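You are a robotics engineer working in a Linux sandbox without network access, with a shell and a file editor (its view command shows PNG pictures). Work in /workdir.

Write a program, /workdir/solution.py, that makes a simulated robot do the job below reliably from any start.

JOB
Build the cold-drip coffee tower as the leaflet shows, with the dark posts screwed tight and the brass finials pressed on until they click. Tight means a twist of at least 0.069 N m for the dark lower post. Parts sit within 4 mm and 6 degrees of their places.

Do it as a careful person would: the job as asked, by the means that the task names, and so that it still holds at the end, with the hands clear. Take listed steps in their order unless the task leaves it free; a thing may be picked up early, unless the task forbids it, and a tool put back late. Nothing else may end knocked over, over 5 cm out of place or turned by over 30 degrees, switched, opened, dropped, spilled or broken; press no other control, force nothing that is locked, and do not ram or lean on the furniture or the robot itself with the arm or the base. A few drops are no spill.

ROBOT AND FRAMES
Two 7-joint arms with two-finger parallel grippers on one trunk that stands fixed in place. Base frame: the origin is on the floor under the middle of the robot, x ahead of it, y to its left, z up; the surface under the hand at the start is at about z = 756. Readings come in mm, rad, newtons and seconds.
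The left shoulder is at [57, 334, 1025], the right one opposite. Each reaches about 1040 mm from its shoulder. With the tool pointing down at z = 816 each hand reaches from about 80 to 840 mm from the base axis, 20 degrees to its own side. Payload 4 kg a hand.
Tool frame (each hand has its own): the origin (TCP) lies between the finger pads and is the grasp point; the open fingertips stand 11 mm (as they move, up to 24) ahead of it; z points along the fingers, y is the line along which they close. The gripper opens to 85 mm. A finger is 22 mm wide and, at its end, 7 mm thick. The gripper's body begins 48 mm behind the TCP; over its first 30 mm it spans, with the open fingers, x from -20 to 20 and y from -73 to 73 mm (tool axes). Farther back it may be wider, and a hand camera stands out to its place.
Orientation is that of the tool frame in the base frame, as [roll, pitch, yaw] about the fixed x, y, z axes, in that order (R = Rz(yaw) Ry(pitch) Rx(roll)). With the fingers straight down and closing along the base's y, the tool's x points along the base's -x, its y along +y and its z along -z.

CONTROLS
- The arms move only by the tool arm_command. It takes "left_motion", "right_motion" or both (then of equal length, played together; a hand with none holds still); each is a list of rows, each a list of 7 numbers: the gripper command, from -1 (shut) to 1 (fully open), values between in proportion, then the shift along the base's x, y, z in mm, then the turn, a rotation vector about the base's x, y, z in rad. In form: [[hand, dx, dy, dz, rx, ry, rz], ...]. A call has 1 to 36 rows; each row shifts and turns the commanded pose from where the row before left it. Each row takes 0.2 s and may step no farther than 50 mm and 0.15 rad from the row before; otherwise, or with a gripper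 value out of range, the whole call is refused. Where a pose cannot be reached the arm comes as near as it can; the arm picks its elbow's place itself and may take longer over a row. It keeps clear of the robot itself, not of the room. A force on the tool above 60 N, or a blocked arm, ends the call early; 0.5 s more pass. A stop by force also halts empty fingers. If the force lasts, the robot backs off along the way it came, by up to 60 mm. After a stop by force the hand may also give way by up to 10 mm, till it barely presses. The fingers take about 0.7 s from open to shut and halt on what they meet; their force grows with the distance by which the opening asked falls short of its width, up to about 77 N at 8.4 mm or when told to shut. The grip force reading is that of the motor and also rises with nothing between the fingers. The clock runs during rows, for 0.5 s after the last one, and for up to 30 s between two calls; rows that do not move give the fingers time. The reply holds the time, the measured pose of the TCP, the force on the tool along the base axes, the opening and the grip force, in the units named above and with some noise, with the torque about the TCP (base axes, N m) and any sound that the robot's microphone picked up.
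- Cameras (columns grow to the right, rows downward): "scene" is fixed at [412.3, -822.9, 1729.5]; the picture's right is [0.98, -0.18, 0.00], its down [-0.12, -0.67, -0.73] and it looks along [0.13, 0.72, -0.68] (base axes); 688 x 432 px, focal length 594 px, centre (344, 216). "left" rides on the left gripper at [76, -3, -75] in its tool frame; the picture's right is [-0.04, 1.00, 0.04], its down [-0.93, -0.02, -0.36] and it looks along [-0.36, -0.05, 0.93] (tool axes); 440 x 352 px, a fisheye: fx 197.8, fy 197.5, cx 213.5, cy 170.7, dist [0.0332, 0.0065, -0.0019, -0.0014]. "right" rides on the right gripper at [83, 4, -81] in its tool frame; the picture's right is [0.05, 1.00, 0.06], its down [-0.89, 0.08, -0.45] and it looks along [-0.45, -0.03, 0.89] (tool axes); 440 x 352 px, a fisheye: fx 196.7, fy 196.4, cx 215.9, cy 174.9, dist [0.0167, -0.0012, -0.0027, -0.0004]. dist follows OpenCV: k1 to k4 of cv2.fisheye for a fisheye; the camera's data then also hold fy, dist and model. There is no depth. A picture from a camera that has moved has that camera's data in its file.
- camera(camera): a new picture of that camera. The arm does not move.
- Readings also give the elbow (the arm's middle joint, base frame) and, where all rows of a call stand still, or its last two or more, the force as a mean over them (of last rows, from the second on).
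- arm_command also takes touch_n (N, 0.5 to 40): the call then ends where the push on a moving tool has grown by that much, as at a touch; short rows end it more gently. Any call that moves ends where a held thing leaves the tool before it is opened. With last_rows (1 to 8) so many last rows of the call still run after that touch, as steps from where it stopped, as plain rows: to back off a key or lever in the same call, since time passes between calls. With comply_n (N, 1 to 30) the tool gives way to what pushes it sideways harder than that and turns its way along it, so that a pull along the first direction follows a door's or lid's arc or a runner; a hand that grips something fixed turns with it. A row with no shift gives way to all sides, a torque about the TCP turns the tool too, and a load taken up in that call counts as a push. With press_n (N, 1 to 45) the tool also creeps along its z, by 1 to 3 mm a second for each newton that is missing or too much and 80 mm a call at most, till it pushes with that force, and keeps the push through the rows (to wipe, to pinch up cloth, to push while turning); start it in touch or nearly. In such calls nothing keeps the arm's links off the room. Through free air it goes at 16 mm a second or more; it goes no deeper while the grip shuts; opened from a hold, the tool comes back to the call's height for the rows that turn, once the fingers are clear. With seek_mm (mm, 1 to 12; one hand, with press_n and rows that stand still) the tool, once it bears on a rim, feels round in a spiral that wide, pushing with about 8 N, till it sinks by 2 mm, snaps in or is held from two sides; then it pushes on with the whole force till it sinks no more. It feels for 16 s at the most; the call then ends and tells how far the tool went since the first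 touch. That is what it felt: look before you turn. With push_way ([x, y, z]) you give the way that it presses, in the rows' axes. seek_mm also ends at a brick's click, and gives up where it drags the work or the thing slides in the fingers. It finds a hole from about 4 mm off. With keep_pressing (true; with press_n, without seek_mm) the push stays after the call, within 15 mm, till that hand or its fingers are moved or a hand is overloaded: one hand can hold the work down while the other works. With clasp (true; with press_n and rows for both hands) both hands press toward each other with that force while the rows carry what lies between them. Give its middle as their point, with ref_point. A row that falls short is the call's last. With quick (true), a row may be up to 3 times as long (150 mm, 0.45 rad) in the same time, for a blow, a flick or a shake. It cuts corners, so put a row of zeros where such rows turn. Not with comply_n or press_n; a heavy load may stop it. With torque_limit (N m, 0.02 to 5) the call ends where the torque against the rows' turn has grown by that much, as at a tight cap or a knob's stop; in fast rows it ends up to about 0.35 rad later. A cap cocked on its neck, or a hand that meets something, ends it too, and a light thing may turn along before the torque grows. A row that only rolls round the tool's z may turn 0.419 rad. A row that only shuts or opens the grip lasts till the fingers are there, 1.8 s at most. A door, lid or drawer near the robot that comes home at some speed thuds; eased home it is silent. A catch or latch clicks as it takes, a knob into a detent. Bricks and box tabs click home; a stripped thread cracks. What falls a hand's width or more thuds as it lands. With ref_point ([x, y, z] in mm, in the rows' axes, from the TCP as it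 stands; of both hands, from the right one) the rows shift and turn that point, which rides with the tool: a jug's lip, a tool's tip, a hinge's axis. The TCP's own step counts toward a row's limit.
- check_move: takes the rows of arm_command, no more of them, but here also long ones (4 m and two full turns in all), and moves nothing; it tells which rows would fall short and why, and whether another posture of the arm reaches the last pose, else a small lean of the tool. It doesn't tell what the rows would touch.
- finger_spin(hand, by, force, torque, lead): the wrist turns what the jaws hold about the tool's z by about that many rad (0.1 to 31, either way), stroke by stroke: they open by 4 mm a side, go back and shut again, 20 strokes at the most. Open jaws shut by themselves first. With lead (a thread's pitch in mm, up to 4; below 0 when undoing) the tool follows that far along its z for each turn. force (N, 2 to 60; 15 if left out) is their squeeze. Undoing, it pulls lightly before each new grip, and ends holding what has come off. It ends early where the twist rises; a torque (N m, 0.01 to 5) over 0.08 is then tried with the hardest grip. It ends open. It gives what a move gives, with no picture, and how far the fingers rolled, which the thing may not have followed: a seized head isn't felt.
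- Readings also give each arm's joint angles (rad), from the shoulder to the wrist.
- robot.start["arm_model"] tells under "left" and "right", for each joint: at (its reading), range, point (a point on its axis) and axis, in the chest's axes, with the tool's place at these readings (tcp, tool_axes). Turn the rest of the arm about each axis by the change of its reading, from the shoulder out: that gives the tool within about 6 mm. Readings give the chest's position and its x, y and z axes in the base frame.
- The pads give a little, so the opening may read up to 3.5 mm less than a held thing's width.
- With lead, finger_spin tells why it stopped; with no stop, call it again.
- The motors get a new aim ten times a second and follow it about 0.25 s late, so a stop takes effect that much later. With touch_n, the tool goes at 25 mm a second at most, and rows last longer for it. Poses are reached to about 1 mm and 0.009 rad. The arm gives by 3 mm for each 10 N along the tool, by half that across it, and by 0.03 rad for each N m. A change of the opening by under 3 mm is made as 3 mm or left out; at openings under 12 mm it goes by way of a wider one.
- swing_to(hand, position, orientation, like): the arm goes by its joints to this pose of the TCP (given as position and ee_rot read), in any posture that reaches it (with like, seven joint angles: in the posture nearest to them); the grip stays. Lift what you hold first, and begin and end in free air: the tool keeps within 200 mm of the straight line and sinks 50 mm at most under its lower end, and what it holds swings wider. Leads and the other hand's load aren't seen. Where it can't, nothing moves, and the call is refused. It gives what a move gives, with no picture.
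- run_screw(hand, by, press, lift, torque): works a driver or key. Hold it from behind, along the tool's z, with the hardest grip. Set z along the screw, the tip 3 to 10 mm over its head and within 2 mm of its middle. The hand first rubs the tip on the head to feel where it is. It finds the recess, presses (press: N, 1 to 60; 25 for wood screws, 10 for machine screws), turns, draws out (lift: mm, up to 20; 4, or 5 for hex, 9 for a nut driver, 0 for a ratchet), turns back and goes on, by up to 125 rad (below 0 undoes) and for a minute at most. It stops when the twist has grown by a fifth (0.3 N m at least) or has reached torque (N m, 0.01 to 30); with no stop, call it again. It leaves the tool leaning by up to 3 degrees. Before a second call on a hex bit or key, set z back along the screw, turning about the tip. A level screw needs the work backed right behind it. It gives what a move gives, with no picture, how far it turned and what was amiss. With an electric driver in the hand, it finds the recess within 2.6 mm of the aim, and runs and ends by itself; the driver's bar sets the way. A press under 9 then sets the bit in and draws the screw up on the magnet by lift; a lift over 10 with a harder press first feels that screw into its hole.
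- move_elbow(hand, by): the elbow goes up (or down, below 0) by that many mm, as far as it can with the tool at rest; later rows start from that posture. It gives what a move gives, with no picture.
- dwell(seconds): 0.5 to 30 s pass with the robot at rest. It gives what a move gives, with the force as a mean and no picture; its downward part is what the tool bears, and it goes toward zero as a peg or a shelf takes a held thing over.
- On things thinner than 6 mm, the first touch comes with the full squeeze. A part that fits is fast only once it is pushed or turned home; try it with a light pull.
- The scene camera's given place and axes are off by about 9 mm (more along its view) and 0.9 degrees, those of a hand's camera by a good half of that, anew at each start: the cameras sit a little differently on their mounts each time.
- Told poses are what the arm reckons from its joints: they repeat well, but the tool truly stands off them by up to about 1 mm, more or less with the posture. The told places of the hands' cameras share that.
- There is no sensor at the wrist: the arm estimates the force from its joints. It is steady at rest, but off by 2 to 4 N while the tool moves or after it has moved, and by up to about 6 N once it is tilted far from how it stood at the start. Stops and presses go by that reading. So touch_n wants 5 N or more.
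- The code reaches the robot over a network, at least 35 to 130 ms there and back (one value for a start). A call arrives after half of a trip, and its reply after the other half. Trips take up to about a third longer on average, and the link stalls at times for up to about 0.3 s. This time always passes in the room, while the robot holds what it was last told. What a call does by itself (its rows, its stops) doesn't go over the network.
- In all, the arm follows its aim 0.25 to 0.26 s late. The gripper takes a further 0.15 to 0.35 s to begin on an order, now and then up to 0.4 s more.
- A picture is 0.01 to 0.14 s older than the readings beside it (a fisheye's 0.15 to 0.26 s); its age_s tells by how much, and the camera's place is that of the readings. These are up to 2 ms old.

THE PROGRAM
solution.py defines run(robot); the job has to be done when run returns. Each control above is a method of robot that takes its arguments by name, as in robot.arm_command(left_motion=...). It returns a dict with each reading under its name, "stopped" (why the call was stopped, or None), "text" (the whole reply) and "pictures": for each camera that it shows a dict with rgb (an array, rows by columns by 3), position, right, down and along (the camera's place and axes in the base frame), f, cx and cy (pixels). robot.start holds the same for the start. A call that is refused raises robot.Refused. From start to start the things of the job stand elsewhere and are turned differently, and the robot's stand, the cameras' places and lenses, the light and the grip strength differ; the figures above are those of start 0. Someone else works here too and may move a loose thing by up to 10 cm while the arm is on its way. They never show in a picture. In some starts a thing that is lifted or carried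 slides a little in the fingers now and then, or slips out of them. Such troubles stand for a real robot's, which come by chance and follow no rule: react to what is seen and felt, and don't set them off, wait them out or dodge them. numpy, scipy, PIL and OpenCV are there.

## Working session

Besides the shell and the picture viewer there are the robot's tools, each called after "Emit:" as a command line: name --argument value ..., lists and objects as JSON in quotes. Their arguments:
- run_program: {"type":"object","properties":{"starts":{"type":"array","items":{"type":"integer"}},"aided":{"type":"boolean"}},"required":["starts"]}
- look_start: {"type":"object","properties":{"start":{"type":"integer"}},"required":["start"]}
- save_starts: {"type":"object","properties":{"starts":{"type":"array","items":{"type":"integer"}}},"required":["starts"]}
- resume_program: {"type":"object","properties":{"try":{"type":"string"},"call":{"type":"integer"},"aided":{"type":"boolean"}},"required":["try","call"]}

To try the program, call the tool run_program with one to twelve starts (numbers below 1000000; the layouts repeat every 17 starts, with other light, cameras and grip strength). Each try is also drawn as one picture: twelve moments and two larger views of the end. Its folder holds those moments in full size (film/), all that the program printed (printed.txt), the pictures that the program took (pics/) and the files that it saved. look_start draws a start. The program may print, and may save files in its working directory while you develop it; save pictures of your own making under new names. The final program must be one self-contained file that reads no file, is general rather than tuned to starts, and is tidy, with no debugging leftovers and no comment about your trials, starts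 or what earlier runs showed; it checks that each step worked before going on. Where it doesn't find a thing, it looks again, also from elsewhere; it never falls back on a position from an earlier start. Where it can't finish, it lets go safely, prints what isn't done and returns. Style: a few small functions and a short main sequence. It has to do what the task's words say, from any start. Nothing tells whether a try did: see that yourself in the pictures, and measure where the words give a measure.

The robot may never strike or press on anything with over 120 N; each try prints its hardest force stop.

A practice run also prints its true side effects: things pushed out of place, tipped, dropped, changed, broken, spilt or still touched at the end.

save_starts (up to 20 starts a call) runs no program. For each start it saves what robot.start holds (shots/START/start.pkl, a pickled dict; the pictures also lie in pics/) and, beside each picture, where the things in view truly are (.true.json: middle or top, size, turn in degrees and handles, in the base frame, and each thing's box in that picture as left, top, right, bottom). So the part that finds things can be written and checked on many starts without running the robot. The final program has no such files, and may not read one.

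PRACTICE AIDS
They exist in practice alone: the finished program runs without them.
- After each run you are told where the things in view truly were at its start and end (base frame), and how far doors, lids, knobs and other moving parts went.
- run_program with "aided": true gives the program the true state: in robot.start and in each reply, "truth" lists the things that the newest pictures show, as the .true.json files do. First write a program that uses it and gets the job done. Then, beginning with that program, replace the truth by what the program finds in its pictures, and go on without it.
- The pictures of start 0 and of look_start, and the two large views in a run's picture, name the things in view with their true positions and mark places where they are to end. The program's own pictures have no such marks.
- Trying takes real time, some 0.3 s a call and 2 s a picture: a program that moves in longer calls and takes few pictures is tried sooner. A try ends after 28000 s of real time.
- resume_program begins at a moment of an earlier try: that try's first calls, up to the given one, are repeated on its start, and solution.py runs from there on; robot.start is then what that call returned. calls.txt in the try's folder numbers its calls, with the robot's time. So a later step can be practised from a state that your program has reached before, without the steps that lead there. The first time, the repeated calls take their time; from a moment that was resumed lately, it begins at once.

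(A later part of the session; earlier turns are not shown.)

```bash
cd /workdir && python dev/sm.py 021 2>&1 | head -150
```

```text
## 18 q3 1.43 q7 2.33 setbacks 1 
  <carafe left 0.3 t0>|[192] seen [1.6 0.8 -0] 0.1 T?|[192] !! it is not where it was|[206] revisit carafe [-0.2 -0.4 11.1] 0.01 T?|[206] found carafe [492.6 351.4 804.9] 0.0 0.7 T[-0.6 -0.4 0.8]|
  <shelf left 0.49 t0>|[270] gap [-0.4 -0.1 34.3]|[271] sought [-0.1 -0.3 -0.1]|
  <filter right 3.93 t45>|
  <pale post left 0.2 t15>|[374] gap [-0.2 0.1 26.3]|[375] sought [-0.6 -0.3 0.1]|
  <finial left 4.23 t45>|[511] . l 7r g32 {touch_n: 8} t1435 [647.9 -55.1 806.5] F [-2 -1.4 2] w 31.9 0.0 [the left forearm leant on something, up to 29 N, heard: pop, pop]|[512] . l 1r g12 t1437 [647.5 -55.4 807.3] F [-2.3 -1 1.4] w 18.2 29.6 [the left forearm leant on something, up to 29 N]|[514] . l 11r g12 t1440 [642.1 -52.4 954] F [-1.6 -1.3 0.8] w 18.2 29.0 [the left forearm leant on something, up to 29 N]|
  <lid right 2.82 t45>
## 23 q3 1.54 q7 3.06 setbacks 1 
  <finial left 3.84 t45>|[432] . l 1r g13 t1366 [495.7 -210.6 782.8] F [2.4 2.4 1] w 19.9 54.5 [the left forearm leant on something, up to 5 N]|[434] . l 11r g13 t1369 [495.6 -211.1 948] F [0.6 2.6 -0.6] w 19.9 54.7 [the left forearm leant on something, up to 5 N]|[436] load [0, 0, 2] [0, 0, 0] 0.25 T[0.3 0.2 -0.4]|
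  <finial left 3.9 t45>|[467] . l 19r g33 t1444 [600.7 -137 812.4] F [0.7 3.4 0.8] w 32.0 0.1 [the left forearm leant on something, up to 12 N, heard: pop]|[469] . l 8r g33 {touch_n: 8} t1447 [611.5 -143 811] F [1.5 2.7 0.1] w 32.0 0.2 [the left forearm leant on something, up to 52 N, hardest press of base, trunk or arm so f|[469] !! the fingers met something|[470] . l 1r g33 t1448 [611.7 -143.1 810.9] F [0.9 2.6 0] w 32.0 0.1 [the left forearm leant on something, up to 6 N, hardest press of base, trunk or arm so far: 34 N]|[471] . l 10r g33 t1450 [611.2 -141.7 944.7] F [0.9 3.5 0.1] w 32.0 0.1 [the left forearm leant on something, up to 6 N, hardest press of base, trunk or arm so far: 34 N]|[472] . move_e l {by: 150} t1452 [611 -142.2 944.3] F [0.8 4.3 0.4] w 32.0 0.0 [hardest press of base, trunk or arm so far: 34 N]|[473] . l 15r g33 t1456 [561.5 144.3 1083.7] F [1.2 1.4 0.5] w 32.0 0.0 [hardest press of base, trunk or arm so far: 34 N]|[475] . l 16r g33 t1460 [561 144 1083.7] F [0.7 1.8 0.8] w 32.0 0.0 [hardest press of base, trunk or arm so far: 34 N]|[477] . l 16r g33 t1464 [561.3 144.2 1083.2] F [1 1.3 -0.2] w 32.0 0.1 [hardest press of base, trunk or arm so far: 34 N]|[479] . l 15r g33 t1468 [591.1 -126.6 949.3] F [2.3 1.3 1.4] w 32.0 0.0 [hardest press of base, trunk or arm so far: 34 N]|[481] . l 16r g33 t1472 [591.4 -126.6 949.5] F [1.8 1.7 -0.5] w 32.0 0.2 [hardest press of base, trunk or arm so far: 34 N]|[483] . l 16r g33 t1476 [591.5 -126.9 949.5] F [2 1.4 0.7] w 32.0 0.1 [hardest press of base, trunk or arm so far: 34 N]|[485] . l 3r g33 t1478 [578.1 -128.6 949.5] F [1 1 0.6] w 32.0 0.1 [hardest press of base, trunk or arm so far: 34 N]|[487] . l 16r g33 t1482 [578.3 -128.5 949.6] F [-0.2 2.2 0.2] w 32.0 0.1 [hardest press of base, trunk or arm so far: 34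 N]|[489] . l 16r g33 t1486 [578.1 -128.8 949.4] F [1.3 0.9 1.6] w 32.0 0.2 [hardest press of base, trunk or arm so far: 34 N]|
  <finial left 3.99 t45>|[491] . l 23r g33 t1492 [586.7 -143.6 809.6] F [0.1 1 -0.5] w 32.0 0.1 [hardest press of base, trunk or arm so far: 34 N]|[493] . l 7r g33 {touch_n: 8} t1494 [587.6 -144.6 782.5] F [1.5 2.3 0.4] w 32.0 0.1 [hardest press of base, trunk or arm so far: 34 N]|[494] . l 1r g13 t1496 [587.5 -144.5 782.3] F [1.5 2.3 0.5] w 19.9 54.6 [hardest press of base, trunk or arm so far: 34 N]|[496] . l 11r g13 t1499 [587.7 -144.3 948.2] F [0.6 2.2 -0.1] w 19.9 54.8 [hardest press of base, trunk or arm so far: 34 N]|[497] . l 18r g13 t1504 [529.7 97.2 1070.2] F [1.8 1.4 -0.3] w 19.9 54.6 [hardest press of base, trunk or arm so far: 34 N]|[499] . l 3r g13 t1505 [529.6 96.5 1054.5] F [2.3 1.9 0.8] w 19.9 54.9 [hardest press of base, trunk or arm so far: 34 N]|[500] . l 14r g13 {touch_n: 7} t1508 [529.9 96.3 1043] F [2.6 2.1 2.5] w 19.9 54.7 [hardest press of base, trunk or arm so far: 34 N, "stop12 the force on the tool change|[501] . l 1r g33 t1509 [529.9 96.3 1043] F [2.8 2 1.8] w 32.8 0.0 [hardest press of base, trunk or arm so far: 34 N]|[502] . l 7r g33 t1511 [529.6 96.5 1083.2] F [0.6 2.2 0.2] w 32.8 0.1 [hardest press of base, trunk or arm so far: 34 N]|[503] . l 15r g33 t1515 [560.5 145 1085.6] F [1.2 0.5 -0.2] w 32.8 0.1 [hardest press of base, trunk or arm so far: 34 N]|[505] . l 16r g33 t1519 [560.4 144 1086] F [0.8 0 -0.3] w 32.8 0.1 [hardest press of base, trunk or arm so far: 34 N]|[507] . l 16r g33 t1523 [560.7 144.2 1085.5] F [0.6 1.7 0.6] w 32.8 0.1 [hardest press of base, trunk or arm so far: 34 N]|[509] . l 30r g0 t1530 [532.2 86.8 1073.4] F [-0.8 1.2 0.6] w 0.0 74.3 [hardest press of base, trunk or arm so far: 34 N]|[510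] . l 10r g0 {touch_n: 7} t1533 [532.4 86.8 1065] F [0.1 1.9 1.7] w 0.0 73.4 [hardest press of base, trunk or arm so far: 34 N, "stop10 the force on the tool changed |[511] . l 10r g0 {press_n: 14} t1536 [532.4 86.4 1064.8] F [-0.1 2.2 13.8] w 0.0 83.0 [hardest press of base, trunk or arm so far: 34 N]|[512] . l 10r g0 {press_n: 24} t1538 [532.7 86.5 1064.6] F [-1 2.2 23.4] w 0.0 82.4 [hardest press of base, trunk or arm so far: 34 N]|[513] . l 10r g0 {press_n: 34} t1541 [532.8 86 1063.5] F [-1.9 2.8 33.7] w 0.0 82.3 [heard: snap, hardest press of base, trunk or arm so far: 34 N]|[514] . l 1r g32 t1543 [534 86.1 1063.7] F [-0.4 2.2 -0.3] w 32.0 0.0 [hardest press of base, trunk or arm so far: 34 N]|[515] . l 6r g32 t1545 [532.2 87.2 1060.7] F [0.9 0.9 -0.6] w 32.0 0.0 [hardest press of base, trunk or arm so far: 34 N]|[516] . l 7r g32 t1547 [560.7 144.8 1083.9] F [1 0.3 -0.3] w 32.0 0.1 [hardest press of base, trunk or arm so far: 34 N]|[518] . l 16r g32 t1551 [561 144.4 1083.2] F [0.7 0.7 -0.1] w 32.0 0.0 [hardest press of base, trunk or arm so far: 34 N]|[520] . l 16r g32 t1555 [560.5 144 1085.4] F [0.1 1.4 -0.5] w 32.0 0.4 [hardest press of base, trunk or arm so far: 34 N]|[522] . l 12r g32 t1559 [672.3 -14.5 979.3] F [0.6 1.2 -0.6] w 32.0 0.0 [hardest press of base, trunk or arm so far: 34 N]|[524] . l 16r g32 t1563 [672.9 -14 979.7] F [0.7 1.2 1.4] w 32.0 0.0 [hardest press of base, trunk or arm so far: 34 N]|[526] . l 16r g32 t1567 [673 -14.3 979.3] F [0.7 1.7 0.4] w 32.0 0.0 [hardest press of base, trunk or arm so far: 34 N]|
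  <finial left 5.16 t45>|[528] . l 31r g33 t1574 [752 -38.1 798.2] F [0.6 0.5 1.1] w 32.0 0.1 [hardest press of base, trunk or arm so far: 34 N]|[530] . l 7r g33 {touch_n: 8} t1577 [752 -38.5 770.9] F [0.3 0.1 0.6] w 32.0 0.0 [hardest press of base, trunk or arm so far: 34 N]|[531] . l 1r g13 t1578 [752 -38.6 771.1] F [0.3 0 0.5] w 19.9 55.0 [hardest press of base, trunk or arm so far: 34 N]|[533] . l 12r g13 t1582 [752.1 -38.6 950.1] F [0.1 1 -0.7] w 19.9 55.4 [hardest press of base, trunk or arm so far: 34 N]|[534] . l 21r g13 t1586 [525.8 205.8 1072.5] F [2.7 2.5 0.2] w 19.9 55.2 [hardest press of base, trunk or arm so far: 34 N]|[536] . l 3r g13 t1588 [526.1 206 1055.9] F [0.9 2.2 0.8] w 19.9 54.7 [hardest press of base, trunk or arm so far: 34 N]|[537] . l 14r g13 {touch_n: 7} t1591 [526 205.7 1043.1] F [1.4 2.3 1.6] w 19.9 56.2 [hardest press of base, trunk or arm so far: 34 N, "stop13 the force on the tool chang|[538] . l 1r g33 t1593 [526 205.9 1043.1] F [1.7 2.3 1.3] w 33.1 0.3 [hardest press of base, trunk or arm so far: 34 N]|[539] . l 7r g33 t1595 [525.9 206.4 1083.1] F [2 1.5 0.5] w 32.8 0.1 [hardest press of base, trunk or arm so far: 34 N]|[540] . l 15r g33 t1599 [560.7 143.9 1086.1] F [0.1 0.8 0.5] w 33.1 0.0 [hardest press of base, trunk or arm so far: 34 N]|[542] . l 16r g33 t1602 [560.4 143.7 1085.8] F [-0.3 1.9 0.1] w 33.1 0.1 [hardest press of base, trunk or arm so far: 34 N]|[544] . l 16r g33 t1607 [560.7 144 1085.7] F [1.5 1.6 -1.4] w 33.1 0.0 [hardest press of base, trunk or arm so far: 34 N]|[546] . l 29r g0 t1614 [528 196.6 1072.6] F [0.1 1.7 1.1] w 0.0 72.4 [hardest press of base, trunk or arm so far: 34 N]|[547] . l 10r g0 {touch_n: 7} t1617 [528.2 196.8 1065] F [0.1 0.1 1.7] w 0.0 82.7 [hardest press of base, trunk or arm so far: 34 N, "stop10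 the force on the tool changed|[548] . l 10r g0 {press_n: 14} t1619 [528.6 196.1 1064.6] F [0 0.6 13.9] w 0.0 82.8 [hardest press of base, trunk or arm so far: 34 N]|[549] . l 10r g0 {press_n: 24} t1622 [529.2 195.7 1064.4] F [-0.7 0.9 24.1] w 0.0 83.1 [hardest press of base, trunk or arm so far: 34 N]|[550] . l 10r g0 {press_n: 34} t1624 [529.2 196.2 1063.4] F [-2.3 1.2 33.1] w 0.0 83.2 [heard: snap, hardest press of base, trunk or arm so far: 34 N]|[551] . l 1r g32 t1627 [530.6 195.6 1063.5] F [0.5 0.4 0] w 32.0 0.0 [hardest press of base, trunk or arm so far: 34 N]|[552] . l 6r g32 t1628 [528.5 196.9 1061.9] F [0.3 0 -0.1] w 32.0 0.1 [hardest press of base, trunk or arm so far: 34 N]|[553] . l 8r g32 t1631 [560.7 144 1084.6] F [0.1 0.7 -0.7] w 32.0 0.0 [hardest press of base, trunk or arm so far: 34 N]|[555] . l 16r g32 t1635 [560.5 144.3 1084.7] F [-0.1 1.5 -0.9] w 32.0 0.1 [hardest press of base, trunk or arm so far: 34 N]|[557] . l 16r g32 t1639 [560.8 144.3 1084.5] F [0.6 0.9 -0.8] w 32.0 0.0 [hardest press of base, trunk or arm so far: 34 N]|[559] . l 17r g32 t1644 [676.4 475.8 943.5] F [1.2 0.4 -0.8] w 32.0 0.0 [hardest press of base, trunk or arm so far: 34 N]|[561] . l 16r g32 t1648 [676.5 476.2 943.8] F [0.9 0.4 0.1] w 32.0 0.2 [hardest press of base, trunk or arm so far: 34 N]|[563] . l 16r g32 t1652 [676.5 474.3 943.6] F [0.1 0.8 0.2] w 32.0 0.0 [hardest press of base, trunk or arm so far: 34 N]|
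  <globe left 0.25 t15>|[565] . l 17r g64 t1657 [674 484.1 876.6] F [2.1 1.3 1.1] w 64.0 0.0 [hardest press of base, trunk or arm so far: 34 N]|[567] . l 7r g64 {touch_n: 8} t1659 [674 483.8 851.5] F [0.9 1.5 1] w 64.0 0.0 [hardest press of base, trunk or arm so far: 34 N]|[568] . l 1r g44 t1660 [674.1 483.8 851.7] F [0.9 1.7 1.1] w 51.9 71.3 [hardest press of base, trunk or arm so far: 34 N]|[570] . l 11r g44 t1663 [673.5 483.5 1017.5] F [1.2 0.4 -1.8] w 51.9 71.2 [hardest press of base, trunk or arm so far: 34 N]|[571] . l 17r g44 t1667 [559.4 144.6 1132.4] F [2 2.1 -1.3] w 51.9 71.2 [hardest press of base, trunk or arm so far: 34 N]|[573] . l 3r g44 t1669 [560 144.5 1117.4] F [2.3 1 -1.7] w 51.9 70.9 [hardest press of base, trunk or arm so far: 34 N]|[574] . l 21r g44 {touch_n: 7} t1674 [560.5 144.4 1094.1] F [1.3 2.2 -0.2] w 51.9 71.8 [hardest press of base, trunk or arm so far: 34 N, "stop20 the force on the tool ch|[575] . l 1r g64 t1675 [560.5 144.4 1094.1] F [1.4 2 -0.1] w 64.0 0.1 [hardest press of base, trunk or arm so far: 34 N]|[576] . l 7r g64 t1677 [560 144.4 1129.1] F [0.9 -0.8 0.3] w 64.0 0.1 [hardest press of base, trunk or arm so far: 34 N]|[577] . l 18r g64 t1681 [562.1 144.5 1135.6] F [1.1 1.7 -1.9] w 64.0 0.0 [hardest press of base, trunk or arm so far: 34 N]|[579] . l 16r g64 t1685 [561.7 144.1 1135.7] F [1.6 0.9 -0.1] w 64.0 0.0 [hardest press of base, trunk or arm so far: 34 N]|[581] . l 16r g64 t1689 [562 144.3 1135.7] F [0.1 0.7 0.6] w 64.0 0.1 [hardest press of base, trunk or arm so far: 34 N]|[583] . l 23r g64 t1696 [215.5 640 1179.3] F [1.9 0.5 -2.1] w 64.0 0.1 [hardest press of base, trunk or arm so far: 34 N]|[584] . swing_ l t1698 [215.5 640.3 1179.4] F [1.3 0 -0.6] w 64.0 0.1 [hardest press of base, trunk or arm so far: 34 N]|[585] . r 26r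 g26 t1704 [680.2 -181.5 949] F [-0.8 -1.1 1.2] w 26.1 0.0 [hardest press of base, trunk or arm so far: 34 N]|[587] . r 16r g26 t1708 [680.3 -182 949.3] F [0 -1.4 1.5] w 26.1 0.0 [hardest press of base, trunk or arm so far: 34 N]|[589] . r 16r g26 t1712 [680.3 -180.1 949.1] F [0.5 -1.8 1.8] w 26.1 0.0 [hardest press of base, trunk or arm so far: 34 N]|
  <lid right 2.38 t30>|[591] . r 18r g30 t1717 [679.3 -201.7 821.2] F [0.7 -2.3 1.8] w 30.0 0.3 [hardest press of base, trunk or arm so far: 34 N]|[593] . r 7r g30 {touch_n: 8} t1719 [680.6 -203.1 796.6] F [0.9 -2.4 2.9] w 29.6 0.1 [hardest press of base, trunk or arm so far: 34 N]|[594] . r 1r g10 t1721 [680.3 -202.8 796.4] F [1 -2.3 2.9] w 16.8 58.8 [hardest press of base, trunk or arm so far: 34 N]|[596] . r 11r g10 t1724 [679.7 -202.7 962.1] F [1.4 -2.7 0.8] w 16.8 59.6 [hardest press of base, trunk or arm so far: 34 N]|[597] . r 18r g10 t1728 [558.1 138.1 1149.6] F [0.5 -3.2 1.5] w 16.8 59.5 [hardest press of base, trunk or arm so far: 34 N]|[599] . r 3r g10 t1730 [557.8 137.4 1136.1] F [0.3 -2.5 1.9] w 16.8 58.9 [hardest press of base, trunk or arm so far: 34 N]|[600] . r 15r g10 {touch_n: 7} t1733 [558.5 138.1 1122.7] F [0.4 -3.7 3.1] w 16.8 59.3 [hardest press of base, trunk or arm so far: 34 N, "stop15 the force on the tool ch|[601] . r 1r g30 t1734 [558.4 138.1 1122.7] F [0.2 -3.3 2.2] w 29.2 0.0 [hardest press of base, trunk or arm so far: 34 N]|[602] . r 7r g30 t1736 [557.7 137.6 1152.2] F [2.3 -2.7 2.2] w 29.2 0.1 [hardest press of base, trunk or arm so far: 34 N]|[603] . move_e r {by: 150} t1739 [557.8 137.5 1152] F [2 -3.6 2] w 29.2 0.1 [hardest press of base, trunk or arm so far: 34 N]|[604] . r 16r g30 t1743 [545.6 129.4 1155.5] F [0.4 -3.1 2.7] w 29.2 0.1 [hardest press of base, trunk or arm so far: 34 N]|[606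] . r 16r g30 t1747 [545.9 129.5 1155.2] F [1 -3.3 1.3] w 29.2 0.1 [hardest press of base, trunk or arm so far: 34 N]|[608] . r 16r g30 t1751 [546.1 129.4 1155.2] F [1 -2.5 2.7] w 29.2 0.1 [hardest press of base, trunk or arm so far: 34 N]|[610] . r 1r g30 t1753 [546.1 129.4 1155.1] F [1 -2.6 2.4] w 29.2 0.1 [hardest press of base, trunk or arm so far: 34 N]|[611] . r 2r g30 t1754 [546.1 129.4 1155.1] F [1.2 -2.6 2.5] w 29.2 0.0 [hardest press of base, trunk or arm so far: 34 N]|[612] . r 30r g30 t1760 [214.6 -640.4 1180.1] F [0.9 -0.8 1.3] w 29.2 0.1 [hardest press of base, trunk or arm so far: 34 N]
## 24 q3 1.47 q7 2.91 setbacks 1 
  <shelf left 0.48 t0>|[259] gap [-0.1 0.4 35.1]|[260] sought [0 0.6 34.8]|[261] sought [-0.8 0.8 0.4]|
  <filter right 3.81 t45>|[310] load [0, 0, 2] [0, 0, 0] 0.24 T[0.2 0.3 -0.1]t1|
  <pale post left 0.19 t15>|[332] seen [-0.2 -0.2 0] 0.34 T[0 0.6 -0.1]|
  <finial left 3.16 t0>|[459] seen [-0.7 0 0] 0.09 T?|[459] !! it is not where it was|[473] revisit finial [-1.1 0.2 -10.7] 0.01 T?|[473] found finial [556.1 -121.6 769.5] 0.0 0.76 T[-1.1 0.6 -0.1]|
  <finial left 3.45 t0>|[487] load [0, 0, 0] [0, 0, 0] 0.26 T[0.2 0.1 0.2]|
  <finial left 4.13 t45>
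## 25 q3 1.95 q7 2.94 setbacks 2 
  <chamber right 1.46 t75>|
  <finial right 3.89 t45>|[422] seen [-0.5 0.9 0] 0.06 T?|[422] !! it is not where it was|[437] revisit finial [0.6 -0.1 11.4] 0.06 T?|[437] found finial [852.8 -510.4 770.3] 90.0 0.66 T?|
  <finial right 3.79 t45>|[445] seen [-2.8 1.1 0] 0.27 T?|[448] load [-0.5 -0.8 -0] [0, 0, 0] 0.12 T?|[451] load [0, 0, -1] [0, 0, 0] 0.14 T?|[456] !! no hand can bring it to its place|
  <finial left 5.13 t90>|
  <finial right 4.17 t45>|
  <globe left 0.53 t30>|[600] placed [0.1 0.4 2] [0.2 -3.4] 4.42 0.55 T[0.7 0.6 -0.2]
## 26 q3 1.73 q7 2.8 setbacks 0 
  <dark post right 0.42 t30>|[162] gap [-0.2 -0.2 9.3]|[163] sought [0.3 0.4 0.4]|
  <chamber right 1.47 t75>|
  <filter right 3.49 t15>|[330] placed [1.8 1 -0.8] [2.3 -2.7] 5.2 0.64 T[-0 -0.8 -0.5]|
  <pale post right 0.2 t15>|[346] gap [-0.2 -0.8 29.1]|[347] sought [0.8 -1.1 29]|[348] sought [-0.6 1.3 -0]|
  <shelf left 0.42 t0>|[422] load [0, 0, -1] [0, 0, 0] 0.54 T[-0.2 -1.2 -2.6]|
  <finial right 3.88 t45>|[448] load [0, 0, -1] [0, 0, 0] 0.25 T[-0.1 -0.2 -1.2]|
  <finial right 3.89 t45>|
  <finial right 3.94 t45>|[525] load [0, 0, -2] [0, 0, 0] 0.26 T?
## 28 q3 1.32 q7 3.05 setbacks 0 
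  <finial right 3.05 t0>|[452] load [0, 0, 2] [0, 0, 0] 0.24 T?|
  <globe left 0.46 t30>|[522] seen [-0.2 0.5 0] 0.35 T[0.7 -1 0.2]
## 29 q3 1.36 q7 2.9 setbacks 1 
  <chamber right 1.34 t60>|
  <filter right 3.38 t45>|
  <pale post right 0.4 t30>|[370] gap [-0.3 -1 27.8]|[371] sought [-0.8 -0.9 0.9]|
  <finial left 3.54 t45>|
  <finial left 3.56 t45>|[483] load [0, 0, -2] [0, 0, 0] 0.22 T?|
  <finial right 3.56 t45>|[520] . r 11r g13 t1753 [668.8 -273.2 972.8] F [2.3 3.8 0.8] w 10.0 0.0 [heard: thud, stop11 the held thing left the tool|[520] !! stop11 the held thing left the tool|[535] revisit finial [0 0 0] 0 T?|[535] found finial [592 -252.5 785.1] 90.0 0.64 T[0 -0.5 0.9]t90|
  <finial right 5.24 t90>|[546] load [-0.4 -0.2 1.1] [0, 0, 0] 0.35 T[-0 0.1 0.8]t90|
  <globe left 0.45 t30>|[582] seen [-0.4 -0.6 0] 0.29 T[0.5 0 -0.2]
## 30 q3 2.66 q7 2.81 setbacks 0 
  <dark post right 0.14 t0>|[108] ~ revisit dark post [0.4 1.2 -2.3] 0.58 T[-0.7 -1.9 2.9]|
  <dark post left 0.27 t15>|[110] seen [-0.6 0.1 0] 0.5 T[-0.1 -1.9 2.9]|[113] load [-0.8 0.2 0.8] [0, 0, 0] 0.55 T[-0.5 -1.5 2.9]|[116] load [0, 0, -1] [0, 0, 0] 0.46 T[-0.2 -1 2.7]|[118] gap [0.1 0.3 -3.3]|
  <pale post right 0.21 t15>|[348] gap [-0.1 -0.1 26.8]|[349] sought [-0.5 -0.4 0.4]|
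  <finial right 2.86 t0>|[450] load [0, 0, 0] [0, 0, 0] 0.24 T[1.3 -1.2 0.4]|
  <finial left 4.3 t0>|[520] seen [1.1 -0.6 0] 0.56 T[-2.5 -1.1 -0.4]|[523] load [0.3 0.1 -0.4] [0, 0, 0] 0.27 T[-2.6 -1.6 -0.4]
## 31 q3 2.65 q7 2.92 setbacks 0 [54] found funnel [730.6 -227.7 764.6] 20.88 0.51 T[-0.6 0.7 2.4]t23|
  <funnel right 1.77 t30>|[227] load [0.1 -0.7 0.3] [0, 0, 0] 0.63 T[0 -0.6 0.5]t22|[230] load [0, 0, 0] [0, 0, 0] 0.53 T[0.5 -0 0.6]t3|
  <filter right 2.67 t0>|[325] placed [1.9 -0.6 0.9] [-0.7 -1.7] 3.84 0.66 T[1.1 0.2 0.2]|
  <finial right 2.4 t0>|[445] load [0, 0, 1] [0, 0, 0] 0.26 T?|
  <finial left 3.53 t45>
## 32 q3 1.67 q7 2.48 setbacks 1 
  <funnel right 1.47 t15>|[230] . r 11r g43 t986 [644.4 -144.1 917.9] F [0.8 0.2 0.4] w 42.0 0.0 [stop10 the held thing left the tool|[230] !! stop10 the held thing left the tool|[244] revisit funnel [0 0 0] 0 T?|[244] found funnel [642.6 -148.9 783] 0.0 0.69 T[0.4 -0.1 0.4]|
  <funnel right 1.5 t15>|[258] load [0, 0, -2] [0, 0, 0] 0.32 T[0.1 -2.9 -1.3]t2|
  <chamber left 0.08 t0>|[316] SLID [0, 0, 16] [0, 0, 0] 0.58 T[-0.4 0 -16.2]|[318] gap [-0 0.3 17.2]|
  <filter left 2.63 t0>|[352] placed [2 0.3 -0] [0.4 -2.2] 3.92 0.62 T[0.4 0.3 0.6]|
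  <pale post left 0.2 t15>|[392] gap [0.6 -0.6 26.9]|[393] sought [0.7 -0 0.6]|
  <finial left 3.05 t0>|[463] load [0, 0, 0] [0, 0, 0] 0.24 T[-0.2 0.2 -0.1]|
  <finial right 4.01 t45>
## 33 q3 2.32 q7 3.0 setbacks 1 
  <shelf left 0.49 t0>|[258] gap [-0.3 -0.1 35.4]|[259] sought [-0.5 -0.4 35]|[260] sought [-0.9 0.9 -0]|
  <finial right 6.14 t90>|[432] load [-0.2 -0.5 0] [0, 0, 0] 0.36 T[0.2 -0.4 -0.6]t93|[435] load [0, 0, 0] [0, 0, 0] 0.33 T[0.3 0.2 -0.1]t4|
  <finial right 3.01 t0>|[467] seen [-0.5 -0.2 0] 0.11 T?|[467] !! it is not where it was|[481] revisit finial [1.5 -0.4 11.3] 0.02 T?|[481] found finial [552.7 -472.1 779.1] 0.0 0.77 T[-0.7 0.1 -0.4]
## 34 q3 1.66 q7 3.0 setbacks 1 
  <carafe left 0.27 t0>|[202] SLID [0, 0, 4] [0, 0, 0] 0.59 T[-0.3 -0.4 -3.7]|[204] gap [0.8 -0.7 4.4]|
  <pale post right 0.4 t30>|[360] seen [0.1 -0.2 -0] 0.27 T[0.2 0.3 0.7]|
  <finial right 3.55 t45>|
  <finial right 3.57 t45>|[483] load [-0.9 0.5 0.1] [0, 0, 0] 0.25 T[0.1 0.6 0.7]|[486] load [0, 0, -2] [0, 0, 0] 0.24 T[-0.4 0.7 0.4]t2|
  <finial left 3.58 t45>|[518] . l 21r g33 t1669 [649.6 -208.6 852.5] F [2.5 -5 1.7] w 32.7 0.1 [the left forearm leant on something, up to 51 N, heard: pop, hardest press of base, trunk or arm s|[518] !! stop21 the arm was blocked (forearm on something outside)|[519] . l 1r g33 t1670 [649.7 -208.6 852.6] F [2.4 -5 2] w 32.7 0.0 [the left forearm leant on something, up to 5 N, hardest press of base, trunk or arm so far: 43 N]|[520] . l 9r g33 t1672 [648.8 -208 960.7] F [1.9 -4.4 2.8] w 32.7 0.1 [the left forearm leant on something, up to 5 N, hardest press of base, trunk or arm so far: 43 N]|[521] . move_e l {by: 150} t1674 [649 -208.2 961.2] F [2.4 -4.6 1.9] w 32.7 0.1 [hardest press of base, trunk or arm so far: 43 N]|[522] . l 17r g33 t1678 [592.3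 134.9 1105.2] F [-0.5 -1.7 1.3] w 32.7 0.1 [hardest press of base, trunk or arm so far: 43 N]|[524] . l 16r g33 t1682 [591.8 134.8 1105.4] F [0.1 -1.5 0.5] w 32.7 0.0 [hardest press of base, trunk or arm so far: 43 N]|[526] . l 16r g33 t1686 [592 135.2 1105.3] F [-1.8 -1.4 0.5] w 32.7 0.1 [hardest press of base, trunk or arm so far: 43 N]|[528] . l 15r g33 t1690 [606.7 -163.8 966.2] F [0.1 -0.8 0.4] w 32.7 0.1 [hardest press of base, trunk or arm so far: 43 N]|[530] . l 16r g33 t1694 [606.3 -163.7 966] F [-0.2 -1.3 0.1] w 32.7 0.2 [hardest press of base, trunk or arm so far: 43 N]|[532] . l 16r g33 t1698 [606.8 -163.4 965.8] F [0.5 -3.2 0.9] w 32.7 0.1 [hardest press of base, trunk or arm so far: 43 N]|[534] . l 3r g33 t1700 [599.2 -169 966.7] F [0.3 -2.2 0.8] w 32.7 0.2 [hardest press of base, trunk or arm so far: 43 N]|[536] . l 16r g33 t1704 [599.1 -168.2 965.9] F [-0.1 -2.2 0.8] w 32.7 0.2 [hardest press of base, trunk or arm so far: 43 N]|[538] . l 16r g33 t1707 [598.6 -168.5 966.3] F [1.5 -2.3 1.6] w 32.7 0.1 [hardest press of base, trunk or arm so far: 43 N]|
  <finial left 3.65 t45>|[540] . l 22r g33 t1713 [631.7 -211.1 822] F [1.1 -0.3 1.8] w 32.7 0.0 [hardest press of base, trunk or arm so far: 43 N]|[542] . l 8r g33 {touch_n: 8} t1715 [630.8 -210.9 793.7] F [-1 -0.8 1.3] w 32.7 0.0 [hardest press of base, trunk or arm so far: 43 N]|[543] . l 1r g13 t1717 [630.7 -210.7 793.6] F [-1.1 -0.8 1.2] w 20.5 59.5 [hardest press of base, trunk or arm so far: 43 N]|[545] . l 11r g13 t1720 [630.7 -210.3 963.9] F [-1 -1 1.6] w 20.5 59.0 [hardest press of base, trunk or arm so far: 43 N]|[546] . l 17r g13 t1724 [652.6 155.3 1091.5] F [2.1 -4.7 2.6] w 20.5 58.9 [hardest press of base, trunk or arm so far: 43 N]|[548] . l 3r g13 t1725 [652.9 155.6 1075.5] F [2 -4.1 1.8] w 20.5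 59.0 [hardest press of base, trunk or arm so far: 43 N]|[549] . l 14r g13 {touch_n: 7} t1729 [653.5 154.8 1062] F [1.7 -5.3 2.7] w 20.5 58.4 [hardest press of base, trunk or arm so far: 43 N, "stop14 the force on the tool chan|[550] . l 1r g33 t1730 [652.6 154.9 1062.1] F [2.4 -5.3 1.9] w 33.2 0.1 [hardest press of base, trunk or arm so far: 43 N]|[551] . l 7r g33 t1732 [653.1 155.6 1102] F [1.6 -5 2.7] w 33.2 0.0 [hardest press of base, trunk or arm so far: 43 N]|[552] . move_e l {by: 150} t1733 [652.9 155.2 1101.7] F [1.7 -4.3 3.1] w 33.2 0.1 [hardest press of base, trunk or arm so far: 43 N]|[553] . l 16r g33 t1737 [591.6 134.3 1106.2] F [-0.4 -1.1 -0.2] w 33.2 0.0 [hardest press of base, trunk or arm so far: 43 N]|[555] . l 16r g33 t1741 [591.5 133.8 1106.6] F [0.4 -1.6 0] w 33.2 0.0 [hardest press of base, trunk or arm so far: 43 N]|[557] . l 16r g33 t1745 [591.4 134.1 1106.1] F [-0.5 -0.9 0.9] w 33.2 0.0 [hardest press of base, trunk or arm so far: 43 N]|[559] . l 29r g0 t1752 [653.3 146.8 1093.6] F [-0.8 -1.8 -0.1] w 0.0 54.0 [hardest press of base, trunk or arm so far: 43 N]|[560] . l 10r g0 {touch_n: 7} t1755 [654.3 146.6 1085.5] F [-0.5 -1.7 1.4] w 0.0 54.2 [hardest press of base, trunk or arm so far: 43 N, "stop10 the force on the tool cha|[561] . l 10r g0 {press_n: 14} t1757 [654.1 146.7 1084.7] F [-0.4 -1.3 14.2] w 0.0 65.5 [hardest press of base, trunk or arm so far: 43 N]|[562] . l 10r g0 {press_n: 24} t1760 [654.3 146.3 1083.8] F [-1.1 -1.1 24.1] w 0.0 66.5 [heard: snap, hardest press of base, trunk or arm so far: 43 N]|[563] . l 1r g33 t1762 [655.2 146.5 1083] F [-1.3 -1.2 0.8] w 32.7 0.0 [hardest press of base, trunk or arm so far: 43 N]|[564] . l 6r g33 t1763 [654.3 146.8 1084.6] F [-0.5 -1.3 0.3] w 32.7 0.1 [hardest press of base, trunk or arm so far: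 43 N]|[565] . l 8r g33 t1766 [591.7 134.9 1105.3] F [-1.5 -0.2 0.5] w 32.7 0.0 [hardest press of base, trunk or arm so far: 43 N]|[567] . l 16r g33 t1769 [591.5 134.3 1104.7] F [-0.7 -0.7 0.4] w 32.7 0.0 [hardest press of base, trunk or arm so far: 43 N]|[569] . l 16r g33 t1773 [591.7 134.6 1104.7] F [-1.3 0.4 0.7] w 32.7 0.1 [hardest press of base, trunk or arm so far: 43 N]|[571] . l 18r g33 t1778 [649 493.4 960.8] F [0 -0.2 -0.1] w 32.7 0.1 [hardest press of base, trunk or arm so far: 43 N]|[573] . l 16r g33 t1782 [649.2 493.3 961.1] F [-0.8 -0.6 0.8] w 32.7 0.0 [hardest press of base, trunk or arm so far: 43 N]|[575] . l 16r g33 t1786 [648.9 493.4 961.1] F [-1.9 -0.2 0.3] w 32.7 0.0 [hardest press of base, trunk or arm so far: 43 N]|
  <globe left 0.28 t15>|[577] . l 17r g65 t1791 [644.3 500.9 890.9] F [0.7 -0.6 0.4] w 65.9 0.1 [hardest press of base, trunk or arm so far: 43 N]|[579] . l 7r g65 {touch_n: 8} t1793 [644.3 499.7 865.5] F [-1.2 -1.3 0.9] w 65.9 0.0 [hardest press of base, trunk or arm so far: 43 N]|[580] . l 1r g45 t1794 [644.5 500.2 867] F [-1.7 -1.5 3.1] w 52.4 66.0 [hardest press of base, trunk or arm so far: 43 N]|[582] . l 11r g45 t1797 [644.4 500.5 1035.7] F [1.5 -2.1 -1.9] w 52.4 66.0 [hardest press of base, trunk or arm so far: 43 N]|[583] . l 17r g45 t1801 [590.6 135.5 1155.8] F [0.6 0 -0.1] w 52.4 65.8 [hardest press of base, trunk or arm so far: 43 N]|[585] . l 3r g45 t1802 [590.4 134.9 1140.9] F [0.2 -0.6 -1.1] w 52.4 66.0 [hardest press of base, trunk or arm so far: 43 N]|[586] . l 21r g45 {touch_n: 7} t1807 [590.1 134.7 1116.7] F [-0.3 -0.6 1.5] w 52.4 66.0 [hardest press of base, trunk or arm so far: 43 N, "stop20 the force on the tool c|[587] . l 1r g65 t1809 [590.1 134.7 1116.7] F [-0.2 -0.6 1] w 65.6 0.1 [hardest press of base, trunk or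 arm so far: 43 N]|[588] . l 7r g65 t1811 [590.2 134.4 1151.3] F [-0.5 -0.7 0.1] w 65.6 0.0 [hardest press of base, trunk or arm so far: 43 N]|[589] . l 17r g65 t1815 [585.5 136.7 1157.9] F [0.3 -0.6 0.2] w 65.6 0.1 [hardest press of base, trunk or arm so far: 43 N]|[591] . l 16r g65 t1819 [585.9 135.6 1158] F [-1.1 -0.6 0.7] w 65.6 0.1 [hardest press of base, trunk or arm so far: 43 N]|[593] . l 16r g65 t1822 [586 136.3 1157.7] F [-0.4 -0.4 1] w 65.6 0.0 [hardest press of base, trunk or arm so far: 43 N]|[595] . l 14r g65 t1827 [649 -52.3 981.7] F [0.3 -0.8 0.8] w 65.6 0.0 [hardest press of base, trunk or arm so far: 43 N]|[597] . l 16r g65 t1831 [648.7 -52.5 981.8] F [-1.5 0.1 1.1] w 65.6 0.2 [hardest press of base, trunk or arm so far: 43 N]|[599] . l 16r g65 t1835 [649.3 -52.7 981.4] F [0.5 -1.7 1.4] w 65.6 0.0 [hardest press of base, trunk or arm so far: 43 N]|
  <lid left 1.96 t15>|[601] . l 23r g30 t1841 [666.4 -63.2 834.1] F [-0.5 -1 0.7] w 30.5 0.0 [hardest press of base, trunk or arm so far: 43 N]|[603] . l 7r g30 {touch_n: 8} t1843 [666.7 -63.7 808.3] F [-0.6 -0.3 1.4] w 30.8 0.0 [hardest press of base, trunk or arm so far: 43 N]|[604] . l 1r g10 t1844 [666.7 -63.7 809.5] F [-1.3 -0.3 3.1] w 17.3 58.4 [hardest press of base, trunk or arm so far: 43 N]|[606] . l 11r g10 t1847 [666.4 -63.6 978.2] F [-0.6 -1 -0.5] w 17.3 57.8 [hardest press of base, trunk or arm so far: 43 N]|[607] . l 14r g10 t1850 [589 135.3 1175.5] F [-0.6 -1.1 0.6] w 17.3 57.6 [hardest press of base, trunk or arm so far: 43 N]|[609] . l 3r g10 t1852 [589 135.2 1160.6] F [-0.9 0.2 0.8] w 17.3 57.7 [hardest press of base, trunk or arm so far: 43 N]|[610] . l 15r g10 {touch_n: 7} t1855 [589.3 135.1 1145.5] F [-1 -0.3 1.9] w 17.3 57.8 [hardest press of base, trunk or arm so far: 43 N, "stop15 the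 force on the tool cha|[611] . l 1r g30 t1857 [589.3 135.1 1145.6] F [-0.9 -0.4 1.7] w 30.8 0.0 [hardest press of base, trunk or arm so far: 43 N]|[612] . l 7r g30 t1859 [589.1 135.3 1175.6] F [-0.6 -1.2 0.9] w 30.8 0.0 [hardest press of base, trunk or arm so far: 43 N]|[613] . l 17r g30 t1863 [586 136.8 1178.9] F [-0.3 -1.7 1.1] w 30.8 0.0 [hardest press of base, trunk or arm so far: 43 N]|[615] . l 16r g30 t1866 [586.4 136.3 1178.6] F [-1.2 -1.1 0.5] w 30.8 0.1 [hardest press of base, trunk or arm so far: 43 N]|[617] . l 16r g30 t1870 [586.1 136.7 1178.7] F [0 -1 0.4] w 30.8 0.0 [hardest press of base, trunk or arm so far: 43 N]|[619] . l 1r g30 t1872 [586.2 136.7 1178.6] F [-0.1 -0.9 0.4] w 30.8 0.0 [hardest press of base, trunk or arm so far: 43 N]|[620] . l 2r g30 t1873 [586.2 136.7 1178.6] F [-0.1 -1 0.5] w 30.8 0.0 [hardest press of base, trunk or arm so far: 43 N]|[621] . l 23r g30 t1878 [214.5 640.4 1180.8] F [-1.4 -1.2 0.1] w 30.8 0.0 [hardest press of base, trunk or arm so far: 43 N]
{'seen': [0.06, 0.3, 0.51], 'load': [0.12, 0.26, 0.46], 'seat': [0.5, 0.56, 0.65], 'tower': [0.45, 0.51, 0.61], 'placed': [0.45, 0.49, 0.6]}
```

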